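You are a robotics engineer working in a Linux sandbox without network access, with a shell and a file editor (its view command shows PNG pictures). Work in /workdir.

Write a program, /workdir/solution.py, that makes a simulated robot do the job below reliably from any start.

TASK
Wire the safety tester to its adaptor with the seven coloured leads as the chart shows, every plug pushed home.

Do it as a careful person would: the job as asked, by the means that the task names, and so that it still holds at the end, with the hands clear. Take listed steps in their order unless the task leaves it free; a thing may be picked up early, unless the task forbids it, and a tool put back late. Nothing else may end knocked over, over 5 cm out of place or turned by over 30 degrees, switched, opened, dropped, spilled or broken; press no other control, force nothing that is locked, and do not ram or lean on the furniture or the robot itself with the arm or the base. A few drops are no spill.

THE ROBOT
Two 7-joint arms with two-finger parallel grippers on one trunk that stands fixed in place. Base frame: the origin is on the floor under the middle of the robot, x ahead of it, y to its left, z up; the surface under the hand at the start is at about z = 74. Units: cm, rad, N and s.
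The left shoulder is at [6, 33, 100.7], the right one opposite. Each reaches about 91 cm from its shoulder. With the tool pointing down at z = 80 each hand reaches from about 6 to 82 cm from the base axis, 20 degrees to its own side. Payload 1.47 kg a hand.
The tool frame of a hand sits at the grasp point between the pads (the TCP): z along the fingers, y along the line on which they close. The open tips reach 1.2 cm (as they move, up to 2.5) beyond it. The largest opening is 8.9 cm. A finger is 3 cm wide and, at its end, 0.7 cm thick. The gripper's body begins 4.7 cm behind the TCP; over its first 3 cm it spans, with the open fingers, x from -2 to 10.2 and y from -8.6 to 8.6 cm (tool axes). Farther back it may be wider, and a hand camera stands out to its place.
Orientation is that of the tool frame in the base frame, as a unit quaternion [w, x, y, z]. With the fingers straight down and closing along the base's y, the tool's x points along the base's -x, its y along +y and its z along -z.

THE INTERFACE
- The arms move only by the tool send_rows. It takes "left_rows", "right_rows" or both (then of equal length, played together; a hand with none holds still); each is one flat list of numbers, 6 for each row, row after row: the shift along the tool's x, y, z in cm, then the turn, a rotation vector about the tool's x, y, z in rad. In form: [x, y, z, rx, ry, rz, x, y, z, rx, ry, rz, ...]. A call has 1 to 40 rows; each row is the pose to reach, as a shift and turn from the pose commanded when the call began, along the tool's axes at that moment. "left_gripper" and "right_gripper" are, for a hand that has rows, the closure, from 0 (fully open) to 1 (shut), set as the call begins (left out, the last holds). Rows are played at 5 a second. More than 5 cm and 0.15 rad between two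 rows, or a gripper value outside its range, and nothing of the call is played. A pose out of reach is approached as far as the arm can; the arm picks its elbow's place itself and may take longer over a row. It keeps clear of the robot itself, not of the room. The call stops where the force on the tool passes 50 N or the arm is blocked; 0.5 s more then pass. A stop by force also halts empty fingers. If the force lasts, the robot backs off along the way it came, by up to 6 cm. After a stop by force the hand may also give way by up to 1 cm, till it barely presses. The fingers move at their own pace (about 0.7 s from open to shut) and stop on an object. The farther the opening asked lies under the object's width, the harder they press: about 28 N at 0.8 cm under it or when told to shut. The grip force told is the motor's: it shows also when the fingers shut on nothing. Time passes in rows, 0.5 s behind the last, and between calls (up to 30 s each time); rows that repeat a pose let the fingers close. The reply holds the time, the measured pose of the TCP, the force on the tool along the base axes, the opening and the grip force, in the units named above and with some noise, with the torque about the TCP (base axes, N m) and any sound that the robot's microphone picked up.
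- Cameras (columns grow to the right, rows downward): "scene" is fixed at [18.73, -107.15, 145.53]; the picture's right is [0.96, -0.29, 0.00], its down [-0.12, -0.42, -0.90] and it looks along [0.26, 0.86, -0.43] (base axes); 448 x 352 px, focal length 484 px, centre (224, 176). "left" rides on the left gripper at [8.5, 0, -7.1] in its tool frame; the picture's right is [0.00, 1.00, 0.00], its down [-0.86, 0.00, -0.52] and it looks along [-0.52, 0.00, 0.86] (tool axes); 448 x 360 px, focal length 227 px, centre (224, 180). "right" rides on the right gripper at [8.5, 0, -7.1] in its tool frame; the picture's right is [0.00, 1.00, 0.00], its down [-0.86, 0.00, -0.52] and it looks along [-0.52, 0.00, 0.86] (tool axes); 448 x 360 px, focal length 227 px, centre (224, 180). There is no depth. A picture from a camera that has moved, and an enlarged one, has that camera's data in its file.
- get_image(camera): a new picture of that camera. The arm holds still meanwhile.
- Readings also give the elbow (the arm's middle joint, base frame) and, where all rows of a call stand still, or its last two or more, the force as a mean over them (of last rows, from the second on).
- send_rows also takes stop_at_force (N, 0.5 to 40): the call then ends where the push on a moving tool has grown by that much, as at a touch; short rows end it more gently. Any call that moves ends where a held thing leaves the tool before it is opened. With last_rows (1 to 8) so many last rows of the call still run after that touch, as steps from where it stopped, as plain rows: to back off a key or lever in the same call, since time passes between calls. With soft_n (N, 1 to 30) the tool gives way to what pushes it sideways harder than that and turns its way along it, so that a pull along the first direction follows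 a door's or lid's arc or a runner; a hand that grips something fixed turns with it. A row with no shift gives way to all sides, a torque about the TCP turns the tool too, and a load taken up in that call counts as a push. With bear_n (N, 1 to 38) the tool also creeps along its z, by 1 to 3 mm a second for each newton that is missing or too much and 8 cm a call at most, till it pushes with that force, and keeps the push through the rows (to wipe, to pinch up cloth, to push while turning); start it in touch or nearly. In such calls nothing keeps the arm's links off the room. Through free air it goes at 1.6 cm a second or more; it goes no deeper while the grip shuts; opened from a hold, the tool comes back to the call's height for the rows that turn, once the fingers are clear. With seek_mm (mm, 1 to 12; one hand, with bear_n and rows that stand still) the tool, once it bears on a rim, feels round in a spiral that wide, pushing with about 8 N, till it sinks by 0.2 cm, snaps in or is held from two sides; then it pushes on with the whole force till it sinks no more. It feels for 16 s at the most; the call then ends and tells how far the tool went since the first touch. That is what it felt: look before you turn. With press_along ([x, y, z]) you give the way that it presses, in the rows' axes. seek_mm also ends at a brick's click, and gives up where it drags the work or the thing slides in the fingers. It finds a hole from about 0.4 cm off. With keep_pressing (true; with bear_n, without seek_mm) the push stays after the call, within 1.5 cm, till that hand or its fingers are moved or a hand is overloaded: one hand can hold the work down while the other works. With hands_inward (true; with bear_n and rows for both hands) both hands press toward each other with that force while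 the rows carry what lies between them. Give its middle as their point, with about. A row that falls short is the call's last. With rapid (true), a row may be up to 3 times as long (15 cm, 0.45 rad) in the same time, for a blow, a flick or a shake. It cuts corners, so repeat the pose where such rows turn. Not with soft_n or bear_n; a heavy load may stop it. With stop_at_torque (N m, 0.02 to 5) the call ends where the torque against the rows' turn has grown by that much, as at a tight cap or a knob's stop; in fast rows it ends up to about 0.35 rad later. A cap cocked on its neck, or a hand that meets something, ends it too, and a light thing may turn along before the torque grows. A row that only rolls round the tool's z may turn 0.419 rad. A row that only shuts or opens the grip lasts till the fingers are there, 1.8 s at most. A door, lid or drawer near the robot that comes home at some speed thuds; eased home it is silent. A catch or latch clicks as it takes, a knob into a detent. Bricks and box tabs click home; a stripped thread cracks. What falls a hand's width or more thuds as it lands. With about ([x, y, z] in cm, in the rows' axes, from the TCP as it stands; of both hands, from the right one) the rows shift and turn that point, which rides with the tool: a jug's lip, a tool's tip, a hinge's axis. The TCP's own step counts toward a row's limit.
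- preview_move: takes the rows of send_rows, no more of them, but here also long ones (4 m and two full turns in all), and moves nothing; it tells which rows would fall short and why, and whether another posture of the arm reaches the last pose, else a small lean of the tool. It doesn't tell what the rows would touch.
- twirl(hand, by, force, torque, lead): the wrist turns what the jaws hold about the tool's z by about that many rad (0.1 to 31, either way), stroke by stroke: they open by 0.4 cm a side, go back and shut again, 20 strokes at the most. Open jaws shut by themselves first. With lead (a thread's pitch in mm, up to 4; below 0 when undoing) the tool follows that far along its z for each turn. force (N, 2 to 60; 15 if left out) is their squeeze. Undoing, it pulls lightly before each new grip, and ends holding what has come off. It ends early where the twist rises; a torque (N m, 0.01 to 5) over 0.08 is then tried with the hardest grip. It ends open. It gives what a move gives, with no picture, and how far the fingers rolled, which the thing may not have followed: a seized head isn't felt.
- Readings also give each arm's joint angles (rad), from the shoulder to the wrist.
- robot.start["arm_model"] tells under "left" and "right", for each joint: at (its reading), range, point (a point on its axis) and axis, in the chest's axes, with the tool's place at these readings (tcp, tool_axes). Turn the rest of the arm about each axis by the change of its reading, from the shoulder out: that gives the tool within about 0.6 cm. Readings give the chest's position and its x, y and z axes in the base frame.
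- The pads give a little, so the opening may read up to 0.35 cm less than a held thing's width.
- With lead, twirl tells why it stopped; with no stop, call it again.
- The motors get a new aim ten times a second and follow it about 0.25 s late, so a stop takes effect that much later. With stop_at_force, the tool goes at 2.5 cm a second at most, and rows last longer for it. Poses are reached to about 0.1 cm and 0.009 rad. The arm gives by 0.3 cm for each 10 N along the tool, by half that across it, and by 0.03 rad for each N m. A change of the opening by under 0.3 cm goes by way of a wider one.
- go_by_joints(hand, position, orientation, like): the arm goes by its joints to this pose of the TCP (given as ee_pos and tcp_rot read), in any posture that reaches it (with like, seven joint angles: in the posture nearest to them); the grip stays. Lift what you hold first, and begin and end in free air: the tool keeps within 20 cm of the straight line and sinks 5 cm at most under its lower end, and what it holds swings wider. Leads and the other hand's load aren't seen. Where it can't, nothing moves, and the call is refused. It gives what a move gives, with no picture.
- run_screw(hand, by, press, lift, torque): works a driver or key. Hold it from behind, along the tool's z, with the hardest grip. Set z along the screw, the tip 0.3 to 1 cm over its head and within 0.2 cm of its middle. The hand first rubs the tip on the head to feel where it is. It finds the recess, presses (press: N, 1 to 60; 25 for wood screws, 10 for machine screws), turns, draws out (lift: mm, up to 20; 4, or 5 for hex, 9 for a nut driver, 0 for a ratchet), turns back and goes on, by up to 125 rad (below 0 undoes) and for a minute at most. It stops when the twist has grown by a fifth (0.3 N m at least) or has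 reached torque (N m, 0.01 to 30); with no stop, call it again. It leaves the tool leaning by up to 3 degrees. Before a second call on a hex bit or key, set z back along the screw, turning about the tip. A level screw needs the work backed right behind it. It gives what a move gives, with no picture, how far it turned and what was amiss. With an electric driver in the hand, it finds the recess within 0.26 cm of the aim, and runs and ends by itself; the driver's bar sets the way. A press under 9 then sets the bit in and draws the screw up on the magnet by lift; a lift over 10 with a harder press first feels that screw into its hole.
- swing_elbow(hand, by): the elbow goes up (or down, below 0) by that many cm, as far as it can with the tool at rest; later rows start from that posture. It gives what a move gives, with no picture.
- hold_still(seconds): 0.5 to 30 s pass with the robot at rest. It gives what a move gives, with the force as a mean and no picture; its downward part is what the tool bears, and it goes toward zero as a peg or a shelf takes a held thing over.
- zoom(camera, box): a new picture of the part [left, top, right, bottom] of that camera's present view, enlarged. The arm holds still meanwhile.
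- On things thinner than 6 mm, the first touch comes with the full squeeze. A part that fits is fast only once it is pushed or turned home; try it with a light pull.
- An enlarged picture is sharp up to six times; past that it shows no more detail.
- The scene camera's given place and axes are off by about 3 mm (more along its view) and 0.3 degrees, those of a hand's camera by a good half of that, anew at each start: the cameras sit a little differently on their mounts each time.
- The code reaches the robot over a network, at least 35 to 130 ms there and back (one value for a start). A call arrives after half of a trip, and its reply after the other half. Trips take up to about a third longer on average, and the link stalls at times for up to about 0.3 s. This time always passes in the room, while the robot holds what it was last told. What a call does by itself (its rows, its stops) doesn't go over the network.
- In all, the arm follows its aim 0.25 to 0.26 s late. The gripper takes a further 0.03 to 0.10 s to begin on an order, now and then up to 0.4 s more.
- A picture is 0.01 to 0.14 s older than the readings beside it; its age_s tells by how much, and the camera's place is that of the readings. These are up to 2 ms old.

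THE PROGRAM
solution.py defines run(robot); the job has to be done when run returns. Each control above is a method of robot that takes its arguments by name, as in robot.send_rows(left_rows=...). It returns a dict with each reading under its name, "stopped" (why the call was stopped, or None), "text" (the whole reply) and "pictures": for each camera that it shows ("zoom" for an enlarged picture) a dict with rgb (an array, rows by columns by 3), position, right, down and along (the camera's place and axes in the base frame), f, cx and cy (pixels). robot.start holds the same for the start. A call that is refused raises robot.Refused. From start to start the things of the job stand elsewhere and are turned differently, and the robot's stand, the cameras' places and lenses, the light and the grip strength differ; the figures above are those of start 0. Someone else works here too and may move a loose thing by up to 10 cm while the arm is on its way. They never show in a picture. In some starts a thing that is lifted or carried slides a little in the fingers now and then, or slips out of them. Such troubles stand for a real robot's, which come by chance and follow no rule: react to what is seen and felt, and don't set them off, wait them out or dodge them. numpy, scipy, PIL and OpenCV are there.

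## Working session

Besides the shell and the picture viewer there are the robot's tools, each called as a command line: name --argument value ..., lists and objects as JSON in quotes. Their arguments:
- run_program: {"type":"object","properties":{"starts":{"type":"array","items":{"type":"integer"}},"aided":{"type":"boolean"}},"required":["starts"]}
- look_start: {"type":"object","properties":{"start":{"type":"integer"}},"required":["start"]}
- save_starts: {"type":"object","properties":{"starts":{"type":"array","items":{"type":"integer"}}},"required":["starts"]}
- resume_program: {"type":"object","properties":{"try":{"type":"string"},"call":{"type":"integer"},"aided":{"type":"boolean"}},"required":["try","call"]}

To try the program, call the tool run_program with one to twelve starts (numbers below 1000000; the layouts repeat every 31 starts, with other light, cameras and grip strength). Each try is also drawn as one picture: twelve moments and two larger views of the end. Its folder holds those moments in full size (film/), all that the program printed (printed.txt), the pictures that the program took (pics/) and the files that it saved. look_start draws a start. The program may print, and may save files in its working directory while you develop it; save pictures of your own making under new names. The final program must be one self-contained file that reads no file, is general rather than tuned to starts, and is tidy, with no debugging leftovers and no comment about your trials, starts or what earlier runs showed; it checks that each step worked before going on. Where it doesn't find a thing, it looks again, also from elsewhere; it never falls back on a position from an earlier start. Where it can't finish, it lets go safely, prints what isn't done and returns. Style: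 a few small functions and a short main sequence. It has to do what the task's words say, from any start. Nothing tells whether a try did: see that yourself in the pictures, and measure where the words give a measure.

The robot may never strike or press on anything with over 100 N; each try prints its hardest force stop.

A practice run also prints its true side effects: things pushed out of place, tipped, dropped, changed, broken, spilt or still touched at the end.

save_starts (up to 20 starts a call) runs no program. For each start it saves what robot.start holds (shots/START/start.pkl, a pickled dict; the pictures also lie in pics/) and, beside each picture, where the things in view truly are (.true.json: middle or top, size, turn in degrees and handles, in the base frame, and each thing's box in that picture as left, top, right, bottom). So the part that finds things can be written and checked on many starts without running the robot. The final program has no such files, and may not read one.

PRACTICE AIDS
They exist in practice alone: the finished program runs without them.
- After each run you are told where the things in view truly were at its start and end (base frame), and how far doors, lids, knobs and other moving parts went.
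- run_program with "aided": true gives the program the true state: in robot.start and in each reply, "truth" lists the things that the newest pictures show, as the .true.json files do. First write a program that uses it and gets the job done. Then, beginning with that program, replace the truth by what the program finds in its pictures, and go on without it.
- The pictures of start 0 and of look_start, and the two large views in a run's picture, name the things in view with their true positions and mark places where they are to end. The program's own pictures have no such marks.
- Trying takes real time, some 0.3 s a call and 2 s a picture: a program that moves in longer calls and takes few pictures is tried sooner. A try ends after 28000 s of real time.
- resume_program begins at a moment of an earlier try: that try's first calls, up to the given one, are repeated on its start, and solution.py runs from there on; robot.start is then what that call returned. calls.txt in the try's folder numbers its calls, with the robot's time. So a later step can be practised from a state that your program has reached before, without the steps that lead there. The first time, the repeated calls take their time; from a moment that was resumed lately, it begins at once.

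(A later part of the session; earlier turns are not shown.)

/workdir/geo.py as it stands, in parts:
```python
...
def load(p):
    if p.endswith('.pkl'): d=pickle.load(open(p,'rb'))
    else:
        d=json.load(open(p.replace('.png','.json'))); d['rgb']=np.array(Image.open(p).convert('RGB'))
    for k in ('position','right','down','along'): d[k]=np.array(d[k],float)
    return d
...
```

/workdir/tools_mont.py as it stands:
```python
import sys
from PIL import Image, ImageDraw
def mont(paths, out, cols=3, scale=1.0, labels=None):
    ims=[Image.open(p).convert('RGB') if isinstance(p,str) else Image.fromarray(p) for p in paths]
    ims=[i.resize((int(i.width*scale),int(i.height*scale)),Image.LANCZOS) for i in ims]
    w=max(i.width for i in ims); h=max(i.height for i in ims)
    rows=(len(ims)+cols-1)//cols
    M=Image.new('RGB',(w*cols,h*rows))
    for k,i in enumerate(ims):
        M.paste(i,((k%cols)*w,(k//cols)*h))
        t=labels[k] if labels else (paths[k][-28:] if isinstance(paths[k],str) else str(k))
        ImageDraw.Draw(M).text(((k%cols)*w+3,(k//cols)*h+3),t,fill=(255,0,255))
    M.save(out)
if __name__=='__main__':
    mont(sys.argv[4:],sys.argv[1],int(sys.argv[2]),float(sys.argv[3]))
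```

run_program --starts '[3,4,7,9,13,16,18,21,25,28,42,46]' --aided true

```text
start 3: the program ran to its end; ended at 6 s after 9 calls; force stops 0; side effects: none; picture: runs/007_start3/film.png
truly, at the start (base frame, cm): brown test lead middle [44.0, 4.6, 74.3]; brown test plug middle [57.1, 8.5, 74.6], turned -86.0 degrees; brown test plug middle [57.5, 3.3, 74.6], turned -86.0 degrees; blue test lead middle [54.8, -34.9, 74.2]; blue test plug middle [67.7, -30.6, 74.6], turned -83.0 degrees; blue test plug middle [68.3, -35.7, 74.6], turned -83.0 degrees; green test lead middle [49.1, 30.0, 74.2]; green test plug middle [62.4, 31.6, 74.6], turned -95.0 degrees; green test plug middle [62.4, 26.4, 74.6], turned -94.0 degrees; red test lead middle [39.1, -16.9, 74.2]; red test plug middle [51.7, -11.9, 74.6], turned -79.0 degrees; red test plug middle [52.7, -17.0, 74.6], turned -79.0 degrees; black test lead middle [49.4, 40.9, 74.2]; black test plug middle [62.7, 43.8, 74.6], turned -89.0 degrees; black test plug middle [62.8, 38.6, 74.6], turned -89.0 degrees; yellow test lead middle [47.9, 2.7, 74.4]
truly, at the end (base frame, cm): brown test lead middle [44.0, 4.6, 74.3]; brown test plug middle [57.1, 8.5, 74.6], turned -86.0 degrees; brown test plug middle [57.5, 3.3, 74.6], turned -86.0 degrees; blue test lead middle [54.8, -34.9, 74.2]; blue test plug middle [67.7, -30.6, 74.6], turned -83.0 degrees; blue test plug middle [68.3, -35.7, 74.6], turned -83.0 degrees; green test lead middle [49.1, 30.0, 74.2]; green test plug middle [62.4, 31.6, 74.6], turned -95.0 degrees; green test plug middle [62.4, 26.4, 74.6], turned -94.0 degrees; red test lead middle [39.1, -16.9, 74.2]; red test plug middle [51.7, -11.9, 74.6], turned -79.0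 degrees; red test plug middle [52.7, -17.0, 74.6], turned -79.0 degrees; black test lead middle [49.4, 40.9, 74.2]; black test plug middle [62.7, 43.8, 74.6], turned -89.0 degrees; black test plug middle [62.8, 38.6, 74.6], turned -89.0 degrees; yellow test lead middle [47.9, 2.7, 74.4]
[([43.95, 15.15, 93.9], [-8.08, 15.0, 119.87]), ([43.98, -15.01, 94.03], [2.66, -37.47, 130.04])] []
[([42.98, 21.03, 99.02], [0.49, 16.37, 124.63]), ([42.86, -21.0, 99.07], [4.39, -38.13, 130.02])] []
[([55.95, 30.2, 95.88], [15.23, 19.83, 125.86]), ([56.04, -30.09, 96.14], [14.39, -33.45, 129.2])] []

start 4: the program ran to its end; ended at 7 s after 9 calls; force stops 0; side effects: none; picture: runs/007_start4/film.png
truly, at the start (base frame, cm): brown test lead middle [51.6, -0.3, 74.8]; brown test plug middle [64.8, -3.0, 74.6], turned -116.0 degrees; brown test plug middle [62.5, -7.7, 74.6], turned -116.0 degrees; blue test lead middle [57.2, -31.5, 74.2]; blue test plug middle [69.8, -36.6, 74.6], turned -123.0 degrees; blue test plug middle [67.0, -41.0, 74.6], turned -123.0 degrees; green test lead middle [50.5, 14.5, 74.2]; green test plug middle [63.0, 19.8, 74.6], turned -78.0 degrees; green test plug middle [64.1, 14.7, 74.6], turned -78.0 degrees; red test lead middle [42.0, -22.1, 74.2]; red test plug middle [54.6, -16.8, 74.6], turned -78.0 degrees; red test plug middle [55.7, -21.9, 74.6], turned -78.0 degrees; black test lead middle [48.7, 25.6, 74.2]; black test plug middle [61.0, 31.3, 74.6], turned -76.0 degrees; black test plug middle [62.3, 26.3, 74.6], turned -76.0 degrees; yellow test lead middle [42.2, -6.9, 74.2]
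truly, at the end (base frame, cm): brown test lead middle [51.6, -0.3, 74.8]; brown test plug middle [64.8, -3.0, 74.6], turned -116.0 degrees; brown test plug middle [62.5, -7.7, 74.6], turned -116.0 degrees; blue test lead middle [57.2, -31.5, 74.2]; blue test plug middle [69.8, -36.6, 74.6], turned -123.0 degrees; blue test plug middle [67.0, -41.0, 74.6], turned -123.0 degrees; green test lead middle [50.5, 14.5, 74.2]; green test plug middle [63.0, 19.8, 74.6], turned -78.0 degrees; green test plug middle [64.1, 14.7, 74.6], turned -78.0 degrees; red test lead middle [42.0, -22.1, 74.2]; red test plug middle [54.6, -16.8, 74.6], turned -78.0 degrees; red test plug middle [55.7, -21.9, 74.6], turned -78.0 degrees; black test lead middle [48.7, 25.6, 74.2]; black test plug middle [61.0, 31.3, 74.6], turned -76.0 degrees; black test plug middle [62.3, 26.3, 74.6], turned -76.0 degrees; yellow test lead middle [42.2, -6.9, 74.2]
[([43.91, 15.1, 94.07], [1.99, 37.03, 129.59]), ([44.11, -15.15, 94.08], [2.78, -38.4, 129.79])] []
[([42.97, 20.95, 98.92], [4.18, 37.7, 130.1]), ([43.11, -20.99, 98.88], [5.04, -38.56, 130.13])] []
[([55.96, 30.01, 95.95], [14.2, 33.2, 129.22]), ([56.04, -30.13, 95.81], [19.82, -51.91, 119.2])] []

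start 7: the program ran to its end; ended at 6 s after 9 calls; force stops 0; side effects: none; picture: runs/007_start7/film.png
truly, at the start (base frame, cm): brown test lead middle [27.7, -1.9, 74.2]; brown test plug middle [39.7, 4.6, 74.6], turned -73.0 degrees; brown test plug middle [41.2, -0.4, 74.6], turned -73.0 degrees; blue test lead middle [35.7, -38.4, 74.2]; blue test plug middle [47.5, -31.5, 74.6], turned -71.0 degrees; blue test plug middle [49.2, -36.4, 74.6], turned -71.0 degrees; green test lead middle [33.1, 15.4, 74.4]; green test plug middle [46.4, 21.7, 74.6], turned -75.0 degrees; green test plug middle [45.3, 16.8, 74.6], turned -73.0 degrees; red test lead middle [32.8, -25.0, 74.2]; red test plug middle [44.2, -17.5, 74.6], turned -68.0 degrees; red test plug middle [46.1, -22.3, 74.6], turned -68.0 degrees; black test lead middle [43.2, 34.1, 74.2]; black test plug middle [55.9, 38.9, 74.6], turned -81.0 degrees; black test plug middle [56.8, 33.7, 74.6], turned -81.0 degrees; yellow test lead middle [36.3, -11.4, 74.2]
truly, at the end (base frame, cm): brown test lead middle [27.7, -1.9, 74.2]; brown test plug middle [39.7, 4.6, 74.6], turned -73.0 degrees; brown test plug middle [41.2, -0.4, 74.6], turned -73.0 degrees; blue test lead middle [35.7, -38.4, 74.2]; blue test plug middle [47.5, -31.5, 74.6], turned -71.0 degrees; blue test plug middle [49.2, -36.4, 74.6], turned -71.0 degrees; green test lead middle [33.1, 15.4, 74.4]; green test plug middle [46.4, 21.7, 74.6], turned -75.0 degrees; green test plug middle [45.3, 16.8, 74.6], turned -73.0 degrees; red test lead middle [32.8, -25.0, 74.2]; red test plug middle [44.2, -17.5, 74.6], turned -68.0 degrees; red test plug middle [46.1, -22.3, 74.6], turned -68.0 degrees;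 black test lead middle [43.2, 34.1, 74.2]; black test plug middle [55.9, 38.9, 74.6], turned -81.0 degrees; black test plug middle [56.8, 33.7, 74.6], turned -81.0 degrees; yellow test lead middle [36.3, -11.4, 74.2]
[([43.82, 15.09, 94.2], [8.61, 46.51, 127.13]), ([44.09, -15.05, 93.98], [6.1, -42.88, 128.61])] []
[([42.92, 21.01, 98.97], [10.61, 48.72, 125.62]), ([43.09, -20.96, 99.01], [8.03, -44.26, 128.02])] []
[([56.01, 30.01, 95.86], [16.73, 47.13, 124.55]), ([56.08, -29.97, 95.95], [15.83, -42.65, 127.18])] []

start 9: the program ran to its end; ended at 7 s after 9 calls; force stops 0; side effects: none; picture: runs/007_start9/film.png
truly, at the start (base frame, cm): brown test lead middle [38.8, -12.5, 74.2]; brown test plug middle [50.7, -5.8, 74.6], turned -72.0 degrees; brown test plug middle [52.3, -10.8, 74.6], turned -72.0 degrees; blue test lead middle [36.4, -44.2, 74.2]; blue test plug middle [49.4, -40.2, 74.6], turned -84.0 degrees; blue test plug middle [49.9, -45.4, 74.6], turned -84.0 degrees; green test lead middle [56.4, 18.1, 74.3]; green test plug middle [67.7, 23.8, 74.6], turned -120.0 degrees; green test plug middle [65.1, 19.3, 74.6], turned -120.0 degrees; red test lead middle [43.5, -29.8, 74.2]; red test plug middle [57.2, -29.5, 74.6], turned -98.0 degrees; red test plug middle [56.0, -34.5, 74.6], turned -95.0 degrees; black test lead middle [43.9, 28.5, 74.2]; black test plug middle [57.4, 30.5, 74.6], turned -93.0 degrees; black test plug middle [57.1, 25.3, 74.6], turned -93.0 degrees; yellow test lead middle [37.9, -26.6, 74.4]
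truly, at the end (base frame, cm): brown test lead middle [38.8, -12.5, 74.2]; brown test plug middle [50.7, -5.8, 74.6], turned -72.0 degrees; brown test plug middle [52.3, -10.8, 74.6], turned -72.0 degrees; blue test lead middle [36.4, -44.2, 74.2]; blue test plug middle [49.4, -40.2, 74.6], turned -84.0 degrees; blue test plug middle [49.9, -45.4, 74.6], turned -84.0 degrees; green test lead middle [56.4, 18.1, 74.3]; green test plug middle [67.7, 23.8, 74.6], turned -120.0 degrees; green test plug middle [65.1, 19.3, 74.6], turned -120.0 degrees; red test lead middle [43.5, -29.8, 74.2]; red test plug middle [57.2, -29.5, 74.6], turned -98.0 degrees; red test plug middle [56.0, -34.5, 74.6], turned -95.0 degrees; black test lead middle [43.9, 28.5, 74.2]; black test plug middle [57.4, 30.5, 74.6], turned -93.0 degrees; black test plug middle [57.1, 25.3, 74.6], turned -93.0 degrees; yellow test lead middle [37.9, -26.6, 74.4]
[([44.17, 14.88, 93.86], [2.74, 37.63, 129.81]), ([44.35, -15.07, 93.94], [3.16, -38.31, 130.14])] []
[([43.07, 21.05, 99.03], [4.61, 38.64, 129.85]), ([43.01, -21.05, 99.04], [4.48, -39.08, 129.52])] []
[([55.94, 30.08, 95.57], [19.26, 51.44, 119.86]), ([55.96, -30.08, 96.11], [18.66, -50.36, 121.59])] []

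start 13: the program ran to its end; ended at 7 s after 9 calls; force stops 0; side effects: none; picture: runs/007_start13/film.png
truly, at the start (base frame, cm): brown test lead middle [42.7, 5.6, 74.2]; brown test plug middle [55.7, 4.7, 74.6], turned -104.0 degrees; brown test plug middle [55.5, -0.6, 74.6], turned -110.0 degrees; blue test lead middle [52.1, -37.0, 74.2]; blue test plug middle [65.3, -33.6, 74.6], turned -87.0 degrees; blue test plug middle [65.6, -38.8, 74.6], turned -87.0 degrees; green test lead middle [61.8, 25.9, 74.4]; green test plug middle [70.8, 36.6, 74.6], turned -69.0 degrees; green test plug middle [72.7, 31.7, 74.6], turned -69.0 degrees; red test lead middle [41.5, -12.5, 74.3]; red test plug middle [54.4, -17.4, 74.6], turned -120.0 degrees; red test plug middle [51.4, -21.5, 74.6], turned -124.0 degrees; black test lead middle [50.8, 37.5, 74.2]; black test plug middle [63.7, 33.2, 74.6], turned -120.0 degrees; black test plug middle [61.2, 28.6, 74.6], turned -120.0 degrees; yellow test lead middle [39.7, -10.5, 74.4]
truly, at the end (base frame, cm): brown test lead middle [42.7, 5.6, 74.2]; brown test plug middle [55.7, 4.7, 74.6], turned -104.0 degrees; brown test plug middle [55.5, -0.6, 74.6], turned -110.0 degrees; blue test lead middle [52.1, -37.0, 74.2]; blue test plug middle [65.3, -33.6, 74.6], turned -87.0 degrees; blue test plug middle [65.6, -38.8, 74.6], turned -87.0 degrees; green test lead middle [61.8, 25.9, 74.4]; green test plug middle [70.8, 36.6, 74.6], turned -69.0 degrees; green test plug middle [72.7, 31.7, 74.6], turned -69.0 degrees; red test lead middle [41.5, -12.5, 74.3]; red test plug middle [54.4, -17.4, 74.6], turned -120.0 degrees; red test plug middle [51.4, -21.5, 74.6], turned -124.0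 degrees; black test lead middle [50.8, 37.5, 74.2]; black test plug middle [63.7, 33.2, 74.6], turned -120.0 degrees; black test plug middle [61.2, 28.6, 74.6], turned -120.0 degrees; yellow test lead middle [39.7, -10.5, 74.4]
[([44.05, 15.0, 94.02], [3.92, 40.25, 129.66]), ([44.03, -15.07, 94.03], [1.75, -36.21, 129.8])] []
[([42.94, 21.03, 99.08], [5.93, 41.51, 128.93]), ([42.9, -21.07, 99.01], [4.12, -37.37, 130.09])] []
[([55.95, 30.0, 95.99], [19.16, 51.67, 119.86]), ([55.98, -29.93, 95.92], [14.48, -33.33, 129.11])] []

start 16: the program ran to its end; ended at 6 s after 9 calls; force stops 0; side effects: none; picture: runs/007_start16/film.png
truly, at the start (base frame, cm): brown test lead middle [41.3, -10.0, 74.2]; brown test plug middle [54.5, -13.1, 74.6], turned -114.0 degrees; brown test plug middle [52.4, -17.8, 74.6], turned -114.0 degrees; blue test lead middle [33.7, -51.8, 74.2]; blue test plug middle [44.6, -43.7, 74.6], turned -64.0 degrees; blue test plug middle [46.8, -48.4, 74.6], turned -65.0 degrees; green test lead middle [44.1, 1.7, 74.4]; green test plug middle [56.8, 7.2, 74.6], turned -77.0 degrees; green test plug middle [57.5, 1.9, 74.6], turned -76.0 degrees; red test lead middle [46.7, -42.3, 74.2]; red test plug middle [58.4, -35.3, 74.6], turned -70.0 degrees; red test plug middle [60.2, -40.2, 74.6], turned -70.0 degrees; black test lead middle [35.8, 7.7, 74.2]; black test plug middle [48.8, 11.6, 74.6], turned -84.0 degrees; black test plug middle [49.3, 6.5, 74.6], turned -83.0 degrees; yellow test lead middle [37.5, -21.9, 74.2]
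truly, at the end (base frame, cm): brown test lead middle [41.3, -10.0, 74.2]; brown test plug middle [54.5, -13.1, 74.6], turned -114.0 degrees; brown test plug middle [52.4, -17.8, 74.6], turned -114.0 degrees; blue test lead middle [33.7, -51.8, 74.2]; blue test plug middle [44.6, -43.7, 74.6], turned -64.0 degrees; blue test plug middle [46.8, -48.4, 74.6], turned -65.0 degrees; green test lead middle [44.1, 1.7, 74.4]; green test plug middle [56.8, 7.2, 74.6], turned -77.0 degrees; green test plug middle [57.5, 1.9, 74.6], turned -76.0 degrees; red test lead middle [46.7, -42.3, 74.2]; red test plug middle [58.4, -35.3, 74.6], turned -70.0 degrees; red test plug middle [60.2, -40.2, 74.6], turned -70.0 degrees; black test lead middle [35.8, 7.7, 74.2]; black test plug middle [48.8, 11.6, 74.6], turned -84.0 degrees; black test plug middle [49.3, 6.5, 74.6], turned -83.0 degrees; yellow test lead middle [37.5, -21.9, 74.2]
[([44.04, 15.05, 94.0], [2.73, 37.23, 130.15]), ([44.03, -15.05, 93.99], [7.28, -44.7, 128.33])] []
[([43.05, 21.04, 99.0], [4.0, 37.75, 129.91]), ([43.06, -20.97, 98.99], [9.01, -46.86, 126.94])] []
[([55.99, 30.05, 96.02], [14.31, 33.21, 129.34]), ([55.96, -30.03, 96.07], [16.02, -44.3, 126.2])] []

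start 18: the program ran to its end; ended at 7 s after 9 calls; force stops 0; side effects: none; picture: runs/007_start18/film.png
truly, at the start (base frame, cm): brown test lead middle [45.2, -4.7, 74.3]; brown test plug middle [58.9, -4.3, 74.6], turned -97.0 degrees; brown test plug middle [58.0, -9.1, 74.6], turned -100.0 degrees; blue test lead middle [62.7, -34.3, 74.2]; blue test plug middle [75.7, -38.5, 74.6], turned -119.0 degrees; blue test plug middle [73.1, -43.1, 74.6], turned -119.0 degrees; green test lead middle [48.5, 10.5, 74.2]; green test plug middle [58.8, 19.4, 74.6], turned -59.0 degrees; green test plug middle [61.4, 14.9, 74.6], turned -62.0 degrees; red test lead middle [35.9, -13.5, 74.0]; red test plug middle [49.1, -10.3, 74.6], turned -87.0 degrees; red test plug middle [49.3, -15.5, 74.6], turned -87.0 degrees; black test lead middle [54.5, 24.4, 74.2]; black test plug middle [67.3, 28.8, 74.6], turned -82.0 degrees; black test plug middle [68.1, 23.7, 74.6], turned -82.0 degrees; yellow test lead middle [44.0, -14.6, 74.3]
truly, at the end (base frame, cm): brown test lead middle [45.2, -4.7, 74.3]; brown test plug middle [58.9, -4.3, 74.6], turned -97.0 degrees; brown test plug middle [58.0, -9.1, 74.6], turned -100.0 degrees; blue test lead middle [62.7, -34.3, 74.2]; blue test plug middle [73.1, -43.1, 74.6], turned -119.0 degrees; green test lead middle [48.5, 10.5, 74.2]; green test plug middle [58.8, 19.4, 74.6], turned -59.0 degrees; green test plug middle [61.4, 14.9, 74.6], turned -62.0 degrees; red test lead middle [35.9, -13.5, 74.0]; red test plug middle [49.1, -10.3, 74.6], turned -87.0 degrees; red test plug middle [49.3, -15.5, 74.6], turned -87.0 degrees; black test lead middle [54.5, 24.4, 74.2]; black test plug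 middle [67.3, 28.8, 74.6], turned -82.0 degrees; black test plug middle [68.1, 23.7, 74.6], turned -82.0 degrees; yellow test lead middle [44.0, -14.6, 74.3]; yellow test plug middle [57.9, -13.6, 74.6], turned -108.0 degrees
[([44.08, 15.02, 94.18], [2.29, 38.01, 129.81]), ([43.97, -14.84, 94.01], [6.24, -43.23, 128.68])] []
[([43.06, 20.99, 99.06], [4.84, 38.25, 129.99]), ([43.15, -20.92, 99.12], [8.57, -45.13, 127.6])] []
[([56.03, 30.04, 96.0], [18.66, 51.05, 120.24]), ([56.15, -29.95, 95.93], [16.14, -42.63, 127.18])] []

start 21: the program ran to its end; ended at 6 s after 9 calls; force stops 0; side effects: none; picture: runs/007_start21/film.png
truly, at the start (base frame, cm): brown test lead middle [42.1, -12.5, 74.3]; brown test plug middle [51.6, -2.8, 74.6], turned -57.0 degrees; brown test plug middle [54.6, -7.0, 74.6], turned -55.0 degrees; blue test lead middle [38.9, -38.1, 74.4]; blue test plug middle [52.3, -37.3, 74.6], turned -95.0 degrees; blue test plug middle [52.0, -42.6, 74.6], turned -95.0 degrees; green test lead middle [39.2, 14.8, 74.3]; green test plug middle [52.2, 19.3, 74.6], turned -82.0 degrees; green test plug middle [52.7, 14.0, 74.6], turned -81.0 degrees; red test lead middle [38.3, -30.3, 74.2]; red test plug middle [50.0, -23.7, 74.6], turned -70.0 degrees; red test plug middle [51.9, -28.4, 74.6], turned -80.0 degrees; black test lead middle [29.8, 23.1, 74.2]; black test plug middle [42.9, 27.0, 74.6], turned -85.0 degrees; black test plug middle [43.4, 21.8, 74.6], turned -85.0 degrees; yellow test lead middle [37.8, -8.9, 74.3]
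truly, at the end (base frame, cm): brown test lead middle [42.1, -12.5, 74.3]; brown test plug middle [51.6, -2.8, 74.6], turned -57.0 degrees; brown test plug middle [54.6, -7.0, 74.6], turned -55.0 degrees; blue test lead middle [38.9, -38.1, 74.4]; blue test plug middle [52.3, -37.3, 74.6], turned -95.0 degrees; blue test plug middle [52.0, -42.6, 74.6], turned -95.0 degrees; green test lead middle [39.2, 14.8, 74.3]; green test plug middle [52.2, 19.3, 74.6], turned -82.0 degrees; green test plug middle [52.7, 14.0, 74.6], turned -81.0 degrees; red test lead middle [38.3, -30.3, 74.2]; red test plug middle [50.0, -23.7, 74.6], turned -70.0 degrees; red test plug middle [51.9, -28.4, 74.6], turned -80.0 degrees; black test lead middle [29.8, 23.1, 74.2]; black test plug middle [42.9, 27.0, 74.6], turned -85.0 degrees; black test plug middle [43.4, 21.8, 74.6], turned -85.0 degrees; yellow test lead middle [37.8, -8.9, 74.3]
[([44.02, 15.09, 93.95], [2.71, 37.71, 129.83]), ([43.78, -15.12, 94.05], [8.43, -46.49, 127.31])] []
[([43.04, 20.99, 98.99], [4.58, 37.93, 129.82]), ([42.9, -20.86, 99.02], [10.15, -48.29, 125.76])] []
[([56.03, 29.98, 96.11], [14.44, 33.21, 129.17]), ([56.09, -30.04, 96.05], [17.04, -46.53, 124.65])] []

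start 25: the program ran to its end; ended at 7 s after 9 calls; force stops 0; side effects: none; picture: runs/007_start25/film.png
truly, at the start (base frame, cm): brown test lead middle [40.6, -1.0, 74.3]; brown test plug middle [52.6, 5.4, 74.6], turned -72.0 degrees; brown test plug middle [54.1, 0.5, 74.6], turned -72.0 degrees; blue test lead middle [48.1, -22.3, 74.2]; blue test plug middle [61.7, -22.4, 74.6], turned -102.0 degrees; blue test plug middle [60.7, -27.5, 74.6], turned -102.0 degrees; green test lead middle [55.1, 44.9, 74.2]; green test plug middle [67.7, 40.0, 74.6], turned -124.0 degrees; green test plug middle [64.8, 35.6, 74.6], turned -124.0 degrees; red test lead middle [36.4, -9.0, 74.3]; red test plug middle [49.3, -5.6, 74.6], turned -80.0 degrees; red test plug middle [50.1, -10.6, 74.6], turned -87.0 degrees; black test lead middle [43.5, 31.4, 74.2]; black test plug middle [55.0, 38.6, 74.6], turned -69.0 degrees; black test plug middle [56.9, 33.8, 74.6], turned -69.0 degrees; yellow test lead middle [44.7, -7.4, 74.5]
truly, at the end (base frame, cm): brown test lead middle [40.6, -1.0, 74.3]; brown test plug middle [52.6, 5.4, 74.6], turned -72.0 degrees; brown test plug middle [54.1, 0.5, 74.6], turned -72.0 degrees; blue test lead middle [48.1, -22.3, 74.2]; blue test plug middle [61.7, -22.4, 74.6], turned -102.0 degrees; blue test plug middle [60.7, -27.5, 74.6], turned -102.0 degrees; green test lead middle [55.1, 44.9, 74.2]; green test plug middle [67.7, 40.0, 74.6], turned -124.0 degrees; green test plug middle [64.8, 35.6, 74.6], turned -124.0 degrees; red test lead middle [36.4, -9.0, 74.3]; red test plug middle [49.3, -5.6, 74.6], turned -80.0 degrees; red test plug middle [50.1, -10.6, 74.6], turned -87.0 degrees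; black test lead middle [43.5, 31.4, 74.2]; black test plug middle [55.0, 38.6, 74.6], turned -69.0 degrees; black test plug middle [56.9, 33.8, 74.6], turned -69.0 degrees; yellow test lead middle [44.7, -7.4, 74.5]
[([43.76, 15.06, 94.11], [9.53, 48.34, 126.15]), ([44.08, -15.09, 93.98], [2.79, -37.65, 130.06])] []
[([42.83, 20.92, 98.95], [11.78, 50.24, 124.09]), ([43.02, -21.06, 98.99], [4.59, -38.68, 130.0])] []
[([55.9, 29.98, 96.15], [17.87, 49.04, 122.91]), ([55.73, -30.2, 95.87], [18.67, -51.51, 120.28])] []

start 28: the program ran to its end; ended at 6 s after 9 calls; force stops 0; side effects: none; picture: runs/007_start28/film.png
truly, at the start (base frame, cm): brown test lead middle [50.2, -10.6, 74.2]; brown test plug middle [59.9, -1.1, 74.6], turned -56.0 degrees; brown test plug middle [62.7, -5.4, 74.6], turned -56.0 degrees; blue test lead middle [58.2, -44.0, 74.2]; blue test plug middle [71.3, -40.1, 74.6], turned -84.0 degrees; blue test plug middle [71.8, -45.3, 74.6], turned -84.0 degrees; green test lead middle [44.6, 19.6, 74.2]; green test plug middle [58.0, 17.1, 74.6], turned -112.0 degrees; green test plug middle [56.1, 12.2, 74.6], turned -112.0 degrees; red test lead middle [41.9, -30.7, 74.2]; red test plug middle [54.3, -26.0, 74.6], turned -80.0 degrees; red test plug middle [55.9, -31.0, 74.6], turned -89.0 degrees; black test lead middle [47.6, 29.8, 74.2]; black test plug middle [60.8, 26.6, 74.6], turned -114.0 degrees; black test plug middle [58.7, 21.9, 74.6], turned -114.0 degrees; yellow test lead middle [42.3, -19.8, 74.3]
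truly, at the end (base frame, cm): brown test lead middle [50.2, -10.6, 74.2]; brown test plug middle [59.9, -1.1, 74.6], turned -56.0 degrees; brown test plug middle [62.7, -5.4, 74.6], turned -56.0 degrees; blue test lead middle [58.2, -44.0, 74.2]; blue test plug middle [71.3, -40.1, 74.6], turned -84.0 degrees; blue test plug middle [71.8, -45.3, 74.6], turned -84.0 degrees; green test lead middle [44.6, 19.6, 74.2]; green test plug middle [58.0, 17.1, 74.6], turned -112.0 degrees; green test plug middle [56.1, 12.2, 74.6], turned -112.0 degrees; red test lead middle [41.9, -30.7, 74.2]; red test plug middle [54.3, -26.0, 74.6], turned -80.0 degrees; red test plug middle [55.9, -31.0, 74.6], turned -89.0 degrees; black test lead middle [47.6, 29.8, 74.2]; black test plug middle [60.8, 26.6, 74.6], turned -114.0 degrees; black test plug middle [58.7, 21.9, 74.6], turned -114.0 degrees; yellow test lead middle [42.3, -19.8, 74.3]
[([43.98, 14.87, 93.81], [3.54, 39.3, 129.63]), ([44.14, -15.05, 94.06], [3.16, -38.37, 129.91])] []
[([43.1, 20.75, 98.99], [5.35, 40.12, 129.6]), ([42.86, -21.07, 99.13], [4.66, -39.32, 130.09])] []
[([56.28, 29.66, 96.18], [14.37, 33.07, 128.98]), ([55.81, -29.77, 96.18], [14.1, -32.74, 129.24])] []

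start 42: the program ran to its end; ended at 7 s after 9 calls; force stops 0; side effects: none; picture: runs/007_start42/film.png
truly, at the start (base frame, cm): brown test lead middle [45.6, 0.6, 74.4]; brown test plug middle [58.9, 2.9, 74.6], turned -90.0 degrees; brown test plug middle [58.9, -2.1, 74.6], turned -96.0 degrees; blue test lead middle [44.4, -25.4, 74.2]; blue test plug middle [57.2, -30.1, 74.6], turned -122.0 degrees; blue test plug middle [54.4, -34.6, 74.6], turned -122.0 degrees; green test lead middle [37.8, 20.7, 74.3]; green test plug middle [51.2, 22.9, 74.6], turned -92.0 degrees; green test plug middle [51.1, 17.7, 74.6], turned -92.0 degrees; red test lead middle [35.1, -13.9, 74.2]; red test plug middle [48.5, -11.9, 74.6], turned -93.0 degrees; red test plug middle [48.3, -17.1, 74.6], turned -93.0 degrees; black test lead middle [56.7, 31.1, 74.2]; black test plug middle [68.7, 35.2, 74.6], turned -68.0 degrees; black test plug middle [70.7, 30.3, 74.6], turned -68.0 degrees; yellow test lead middle [47.1, -5.8, 74.2]
truly, at the end (base frame, cm): brown test lead middle [45.6, 0.6, 74.4]; brown test plug middle [58.9, 2.9, 74.6], turned -90.0 degrees; brown test plug middle [58.9, -2.1, 74.6], turned -96.0 degrees; blue test lead middle [44.4, -25.4, 74.2]; blue test plug middle [57.2, -30.1, 74.6], turned -122.0 degrees; blue test plug middle [54.4, -34.6, 74.6], turned -122.0 degrees; green test lead middle [37.8, 20.7, 74.3]; green test plug middle [51.2, 22.9, 74.6], turned -92.0 degrees; green test plug middle [51.1, 17.7, 74.6], turned -92.0 degrees; red test lead middle [35.1, -13.9, 74.2]; red test plug middle [48.5, -11.9, 74.6], turned -93.0 degrees; red test plug middle [48.3, -17.1, 74.6], turned -93.0 degrees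; black test lead middle [56.7, 31.1, 74.2]; black test plug middle [68.7, 35.2, 74.6], turned -68.0 degrees; black test plug middle [70.7, 30.3, 74.6], turned -68.0 degrees; yellow test lead middle [47.1, -5.8, 74.2]
[([44.06, 15.01, 94.07], [7.36, 45.12, 127.99]), ([44.06, -15.0, 94.05], [2.41, -36.58, 130.08])] []
[([42.99, 21.0, 99.09], [9.44, 47.27, 127.18]), ([43.09, -20.95, 98.88], [4.16, -37.51, 130.12])] []
[([55.98, 30.27, 96.11], [16.46, 44.93, 125.89]), ([56.15, -30.02, 96.13], [14.3, -33.17, 129.12])] []

start 46: the program ran to its end; ended at 6 s after 9 calls; force stops 0; side effects: none; picture: runs/007_start46/film.png
truly, at the start (base frame, cm): brown test lead middle [48.5, -10.6, 74.3]; brown test plug middle [61.5, -14.7, 74.6], turned -119.0 degrees; brown test plug middle [59.1, -19.2, 74.6], turned -118.0 degrees; blue test lead middle [54.2, -45.8, 74.2]; blue test plug middle [67.6, -48.1, 74.6], turned -111.0 degrees; blue test plug middle [65.8, -53.0, 74.6], turned -111.0 degrees; green test lead middle [47.0, 8.0, 74.2]; green test plug middle [60.5, 7.3, 74.6], turned -104.0 degrees; green test plug middle [59.3, 2.2, 74.6], turned -104.0 degrees; red test lead middle [40.5, -35.9, 74.2]; red test plug middle [53.3, -31.4, 74.6], turned -81.0 degrees; red test plug middle [54.1, -36.5, 74.6], turned -81.0 degrees; black test lead middle [37.9, 6.7, 74.2]; black test plug middle [50.4, 12.1, 74.6], turned -76.0 degrees; black test plug middle [51.1, 8.5, 74.6], turned -75.0 degrees; yellow test lead middle [48.6, -26.5, 74.2]
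truly, at the end (base frame, cm): brown test lead middle [48.5, -10.6, 74.3]; brown test plug middle [61.5, -14.7, 74.6], turned -119.0 degrees; brown test plug middle [59.1, -19.2, 74.6], turned -118.0 degrees; blue test lead middle [54.2, -45.8, 74.2]; blue test plug middle [67.6, -48.1, 74.6], turned -111.0 degrees; blue test plug middle [65.8, -53.0, 74.6], turned -111.0 degrees; green test lead middle [47.0, 8.0, 74.2]; green test plug middle [60.5, 7.3, 74.6], turned -104.0 degrees; green test plug middle [59.3, 2.2, 74.6], turned -104.0 degrees; red test lead middle [40.5, -35.9, 74.2]; red test plug middle [53.3, -31.4, 74.6], turned -81.0 degrees; red test plug middle [54.1, -36.5, 74.6], turned -81.0 degrees; black test lead middle [37.9, 6.7, 74.2]; black test plug middle [50.4, 12.1, 74.6], turned -76.0 degrees; black test plug middle [51.1, 8.5, 74.6], turned -75.0 degrees; yellow test lead middle [48.6, -26.5, 74.2]
[([43.96, 15.08, 94.0], [0.51, 34.57, 129.87]), ([44.01, -14.97, 94.01], [6.65, -43.54, 128.5])] []
[([42.96, 21.02, 99.03], [3.05, 34.94, 130.44]), ([43.02, -20.97, 99.03], [8.3, -45.31, 127.66])] []
[([56.08, 30.14, 95.95], [14.63, 33.08, 129.23]), ([56.02, -30.06, 96.09], [15.82, -42.54, 127.01])] []
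```

```bash
cd /workdir; ls runs; cat runs/*start3/printed.txt
```

```text
002_start1
004_start0
005_start0
006_start0
007_start13
007_start16
007_start18
007_start21
007_start25
007_start28
007_start3
007_start4
007_start42
007_start46
007_start7
007_start9
[([43.95, 15.15, 93.9], [-8.08, 15.0, 119.87]), ([43.98, -15.01, 94.03], [2.66, -37.47, 130.04])] []
[([42.98, 21.03, 99.02], [0.49, 16.37, 124.63]), ([42.86, -21.0, 99.07], [4.39, -38.13, 130.02])] []
[([55.95, 30.2, 95.88], [15.23, 19.83, 125.86]), ([56.04, -30.09, 96.14], [14.39, -33.45, 129.2])] []
```

```bash
cd /workdir; python3 - <<'E'
import pickle
for s in range(40):
    st=pickle.load(open(f'shots/{s}/start.pkl','rb'))
    a,b=st['left_joint angles'],st['right_joint angles']
    if a[6]>-2.2 or b[6]>-2.2 or a[6]<-2.7 or b[6]<-2.7 or abs(a[2])>.7 or abs(b[2])>.7: print(s,a,b)
E
python3 tools_mont.py tmp/a.png 4 1 runs/007_start3/pics/00[1-9]*.png  runs/007_start7/pics/00[1-9]*.png; ls runs/007_start3/pics
```

```text
3 [-1.014, -0.6, 0.757, 2.103, 0.4, 1.506, 2.763] [0.929, -0.304, -0.255, 1.991, -0.077, 1.445, -2.447]
7 [1.443, -0.808, -0.775, 2.117, -0.534, 1.653, -2.342] [1.44, -0.431, -0.834, 1.995, -0.318, 1.454, -2.45]
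10 [1.485, -0.829, -0.719, 1.965, -0.529, 1.826, -2.337] [0.981, -0.326, -0.304, 1.986, -0.096, 1.468, -2.44]
12 [1.267, -0.241, -0.714, 1.983, -0.161, 1.346, -2.538] [1.133, -0.524, -0.431, 1.939, -0.213, 1.682, -2.412]
17 [1.417, -0.394, -0.822, 1.981, -0.288, 1.442, -2.468] [1.335, -0.682, -0.735, 2.084, -0.436, 1.597, -2.429]
18 [0.901, -0.499, -0.284, 1.969, -0.136, 1.655, -2.505] [1.37, -0.613, -0.798, 2.15, -0.428, 1.457, -2.419]
19 [1.454, -0.738, -0.798, 2.096, -0.504, 1.606, -2.356] [0.981, -0.319, -0.302, 1.927, -0.093, 1.52, -2.443]
20 [0.702, -0.307, -0.089, 1.819, -0.026, 1.628, -2.527] [1.391, -0.559, -0.782, 2.026, -0.384, 1.536, -2.436]
21 [0.902, -0.499, -0.286, 1.976, -0.136, 1.646, -2.503] [1.63, -0.565, -0.951, 1.824, -0.454, 1.662, -2.424]
22 [1.442, -0.33, -0.855, 2.007, -0.253, 1.361, -2.475] [1.114, -0.656, -0.435, 2.1, -0.26, 1.649, -2.402]
25 [1.424, -0.89, -0.756, 2.007, -0.583, 1.82, -2.414] [0.946, -0.361, -0.29, 2.068, -0.101, 1.422, -2.452]
26 [0.688, -0.3, -0.061, 1.939, -0.019, 1.503, -2.512] [1.323, -0.702, -0.749, 2.155, -0.454, 1.543, -2.423]
32 [1.438, -0.37, -0.853, 2.026, -0.281, 1.374, -2.464] [1.115, -0.527, -0.438, 2.093, -0.215, 1.534, -2.403]
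33 [1.141, -0.473, -0.438, 1.95, -0.195, 1.627, -2.405] [1.438, -0.508, -0.848, 2.093, -0.38, 1.412, -2.421]
37 [0.62, -0.204, 0.038, 1.794, 0.007, 1.552, -2.484] [1.339, -0.677, -0.733, 2.072, -0.433, 1.606, -2.431]
000_left.json
000_left.png
000_right.json
000_right.png
000_scene.json
000_scene.png
002_left.json
002_left.png
003_right.json
003_right.png
005_left.json
005_left.png
006_right.json
006_right.png
009_left.json
009_left.png
010_right.json
010_right.png
```

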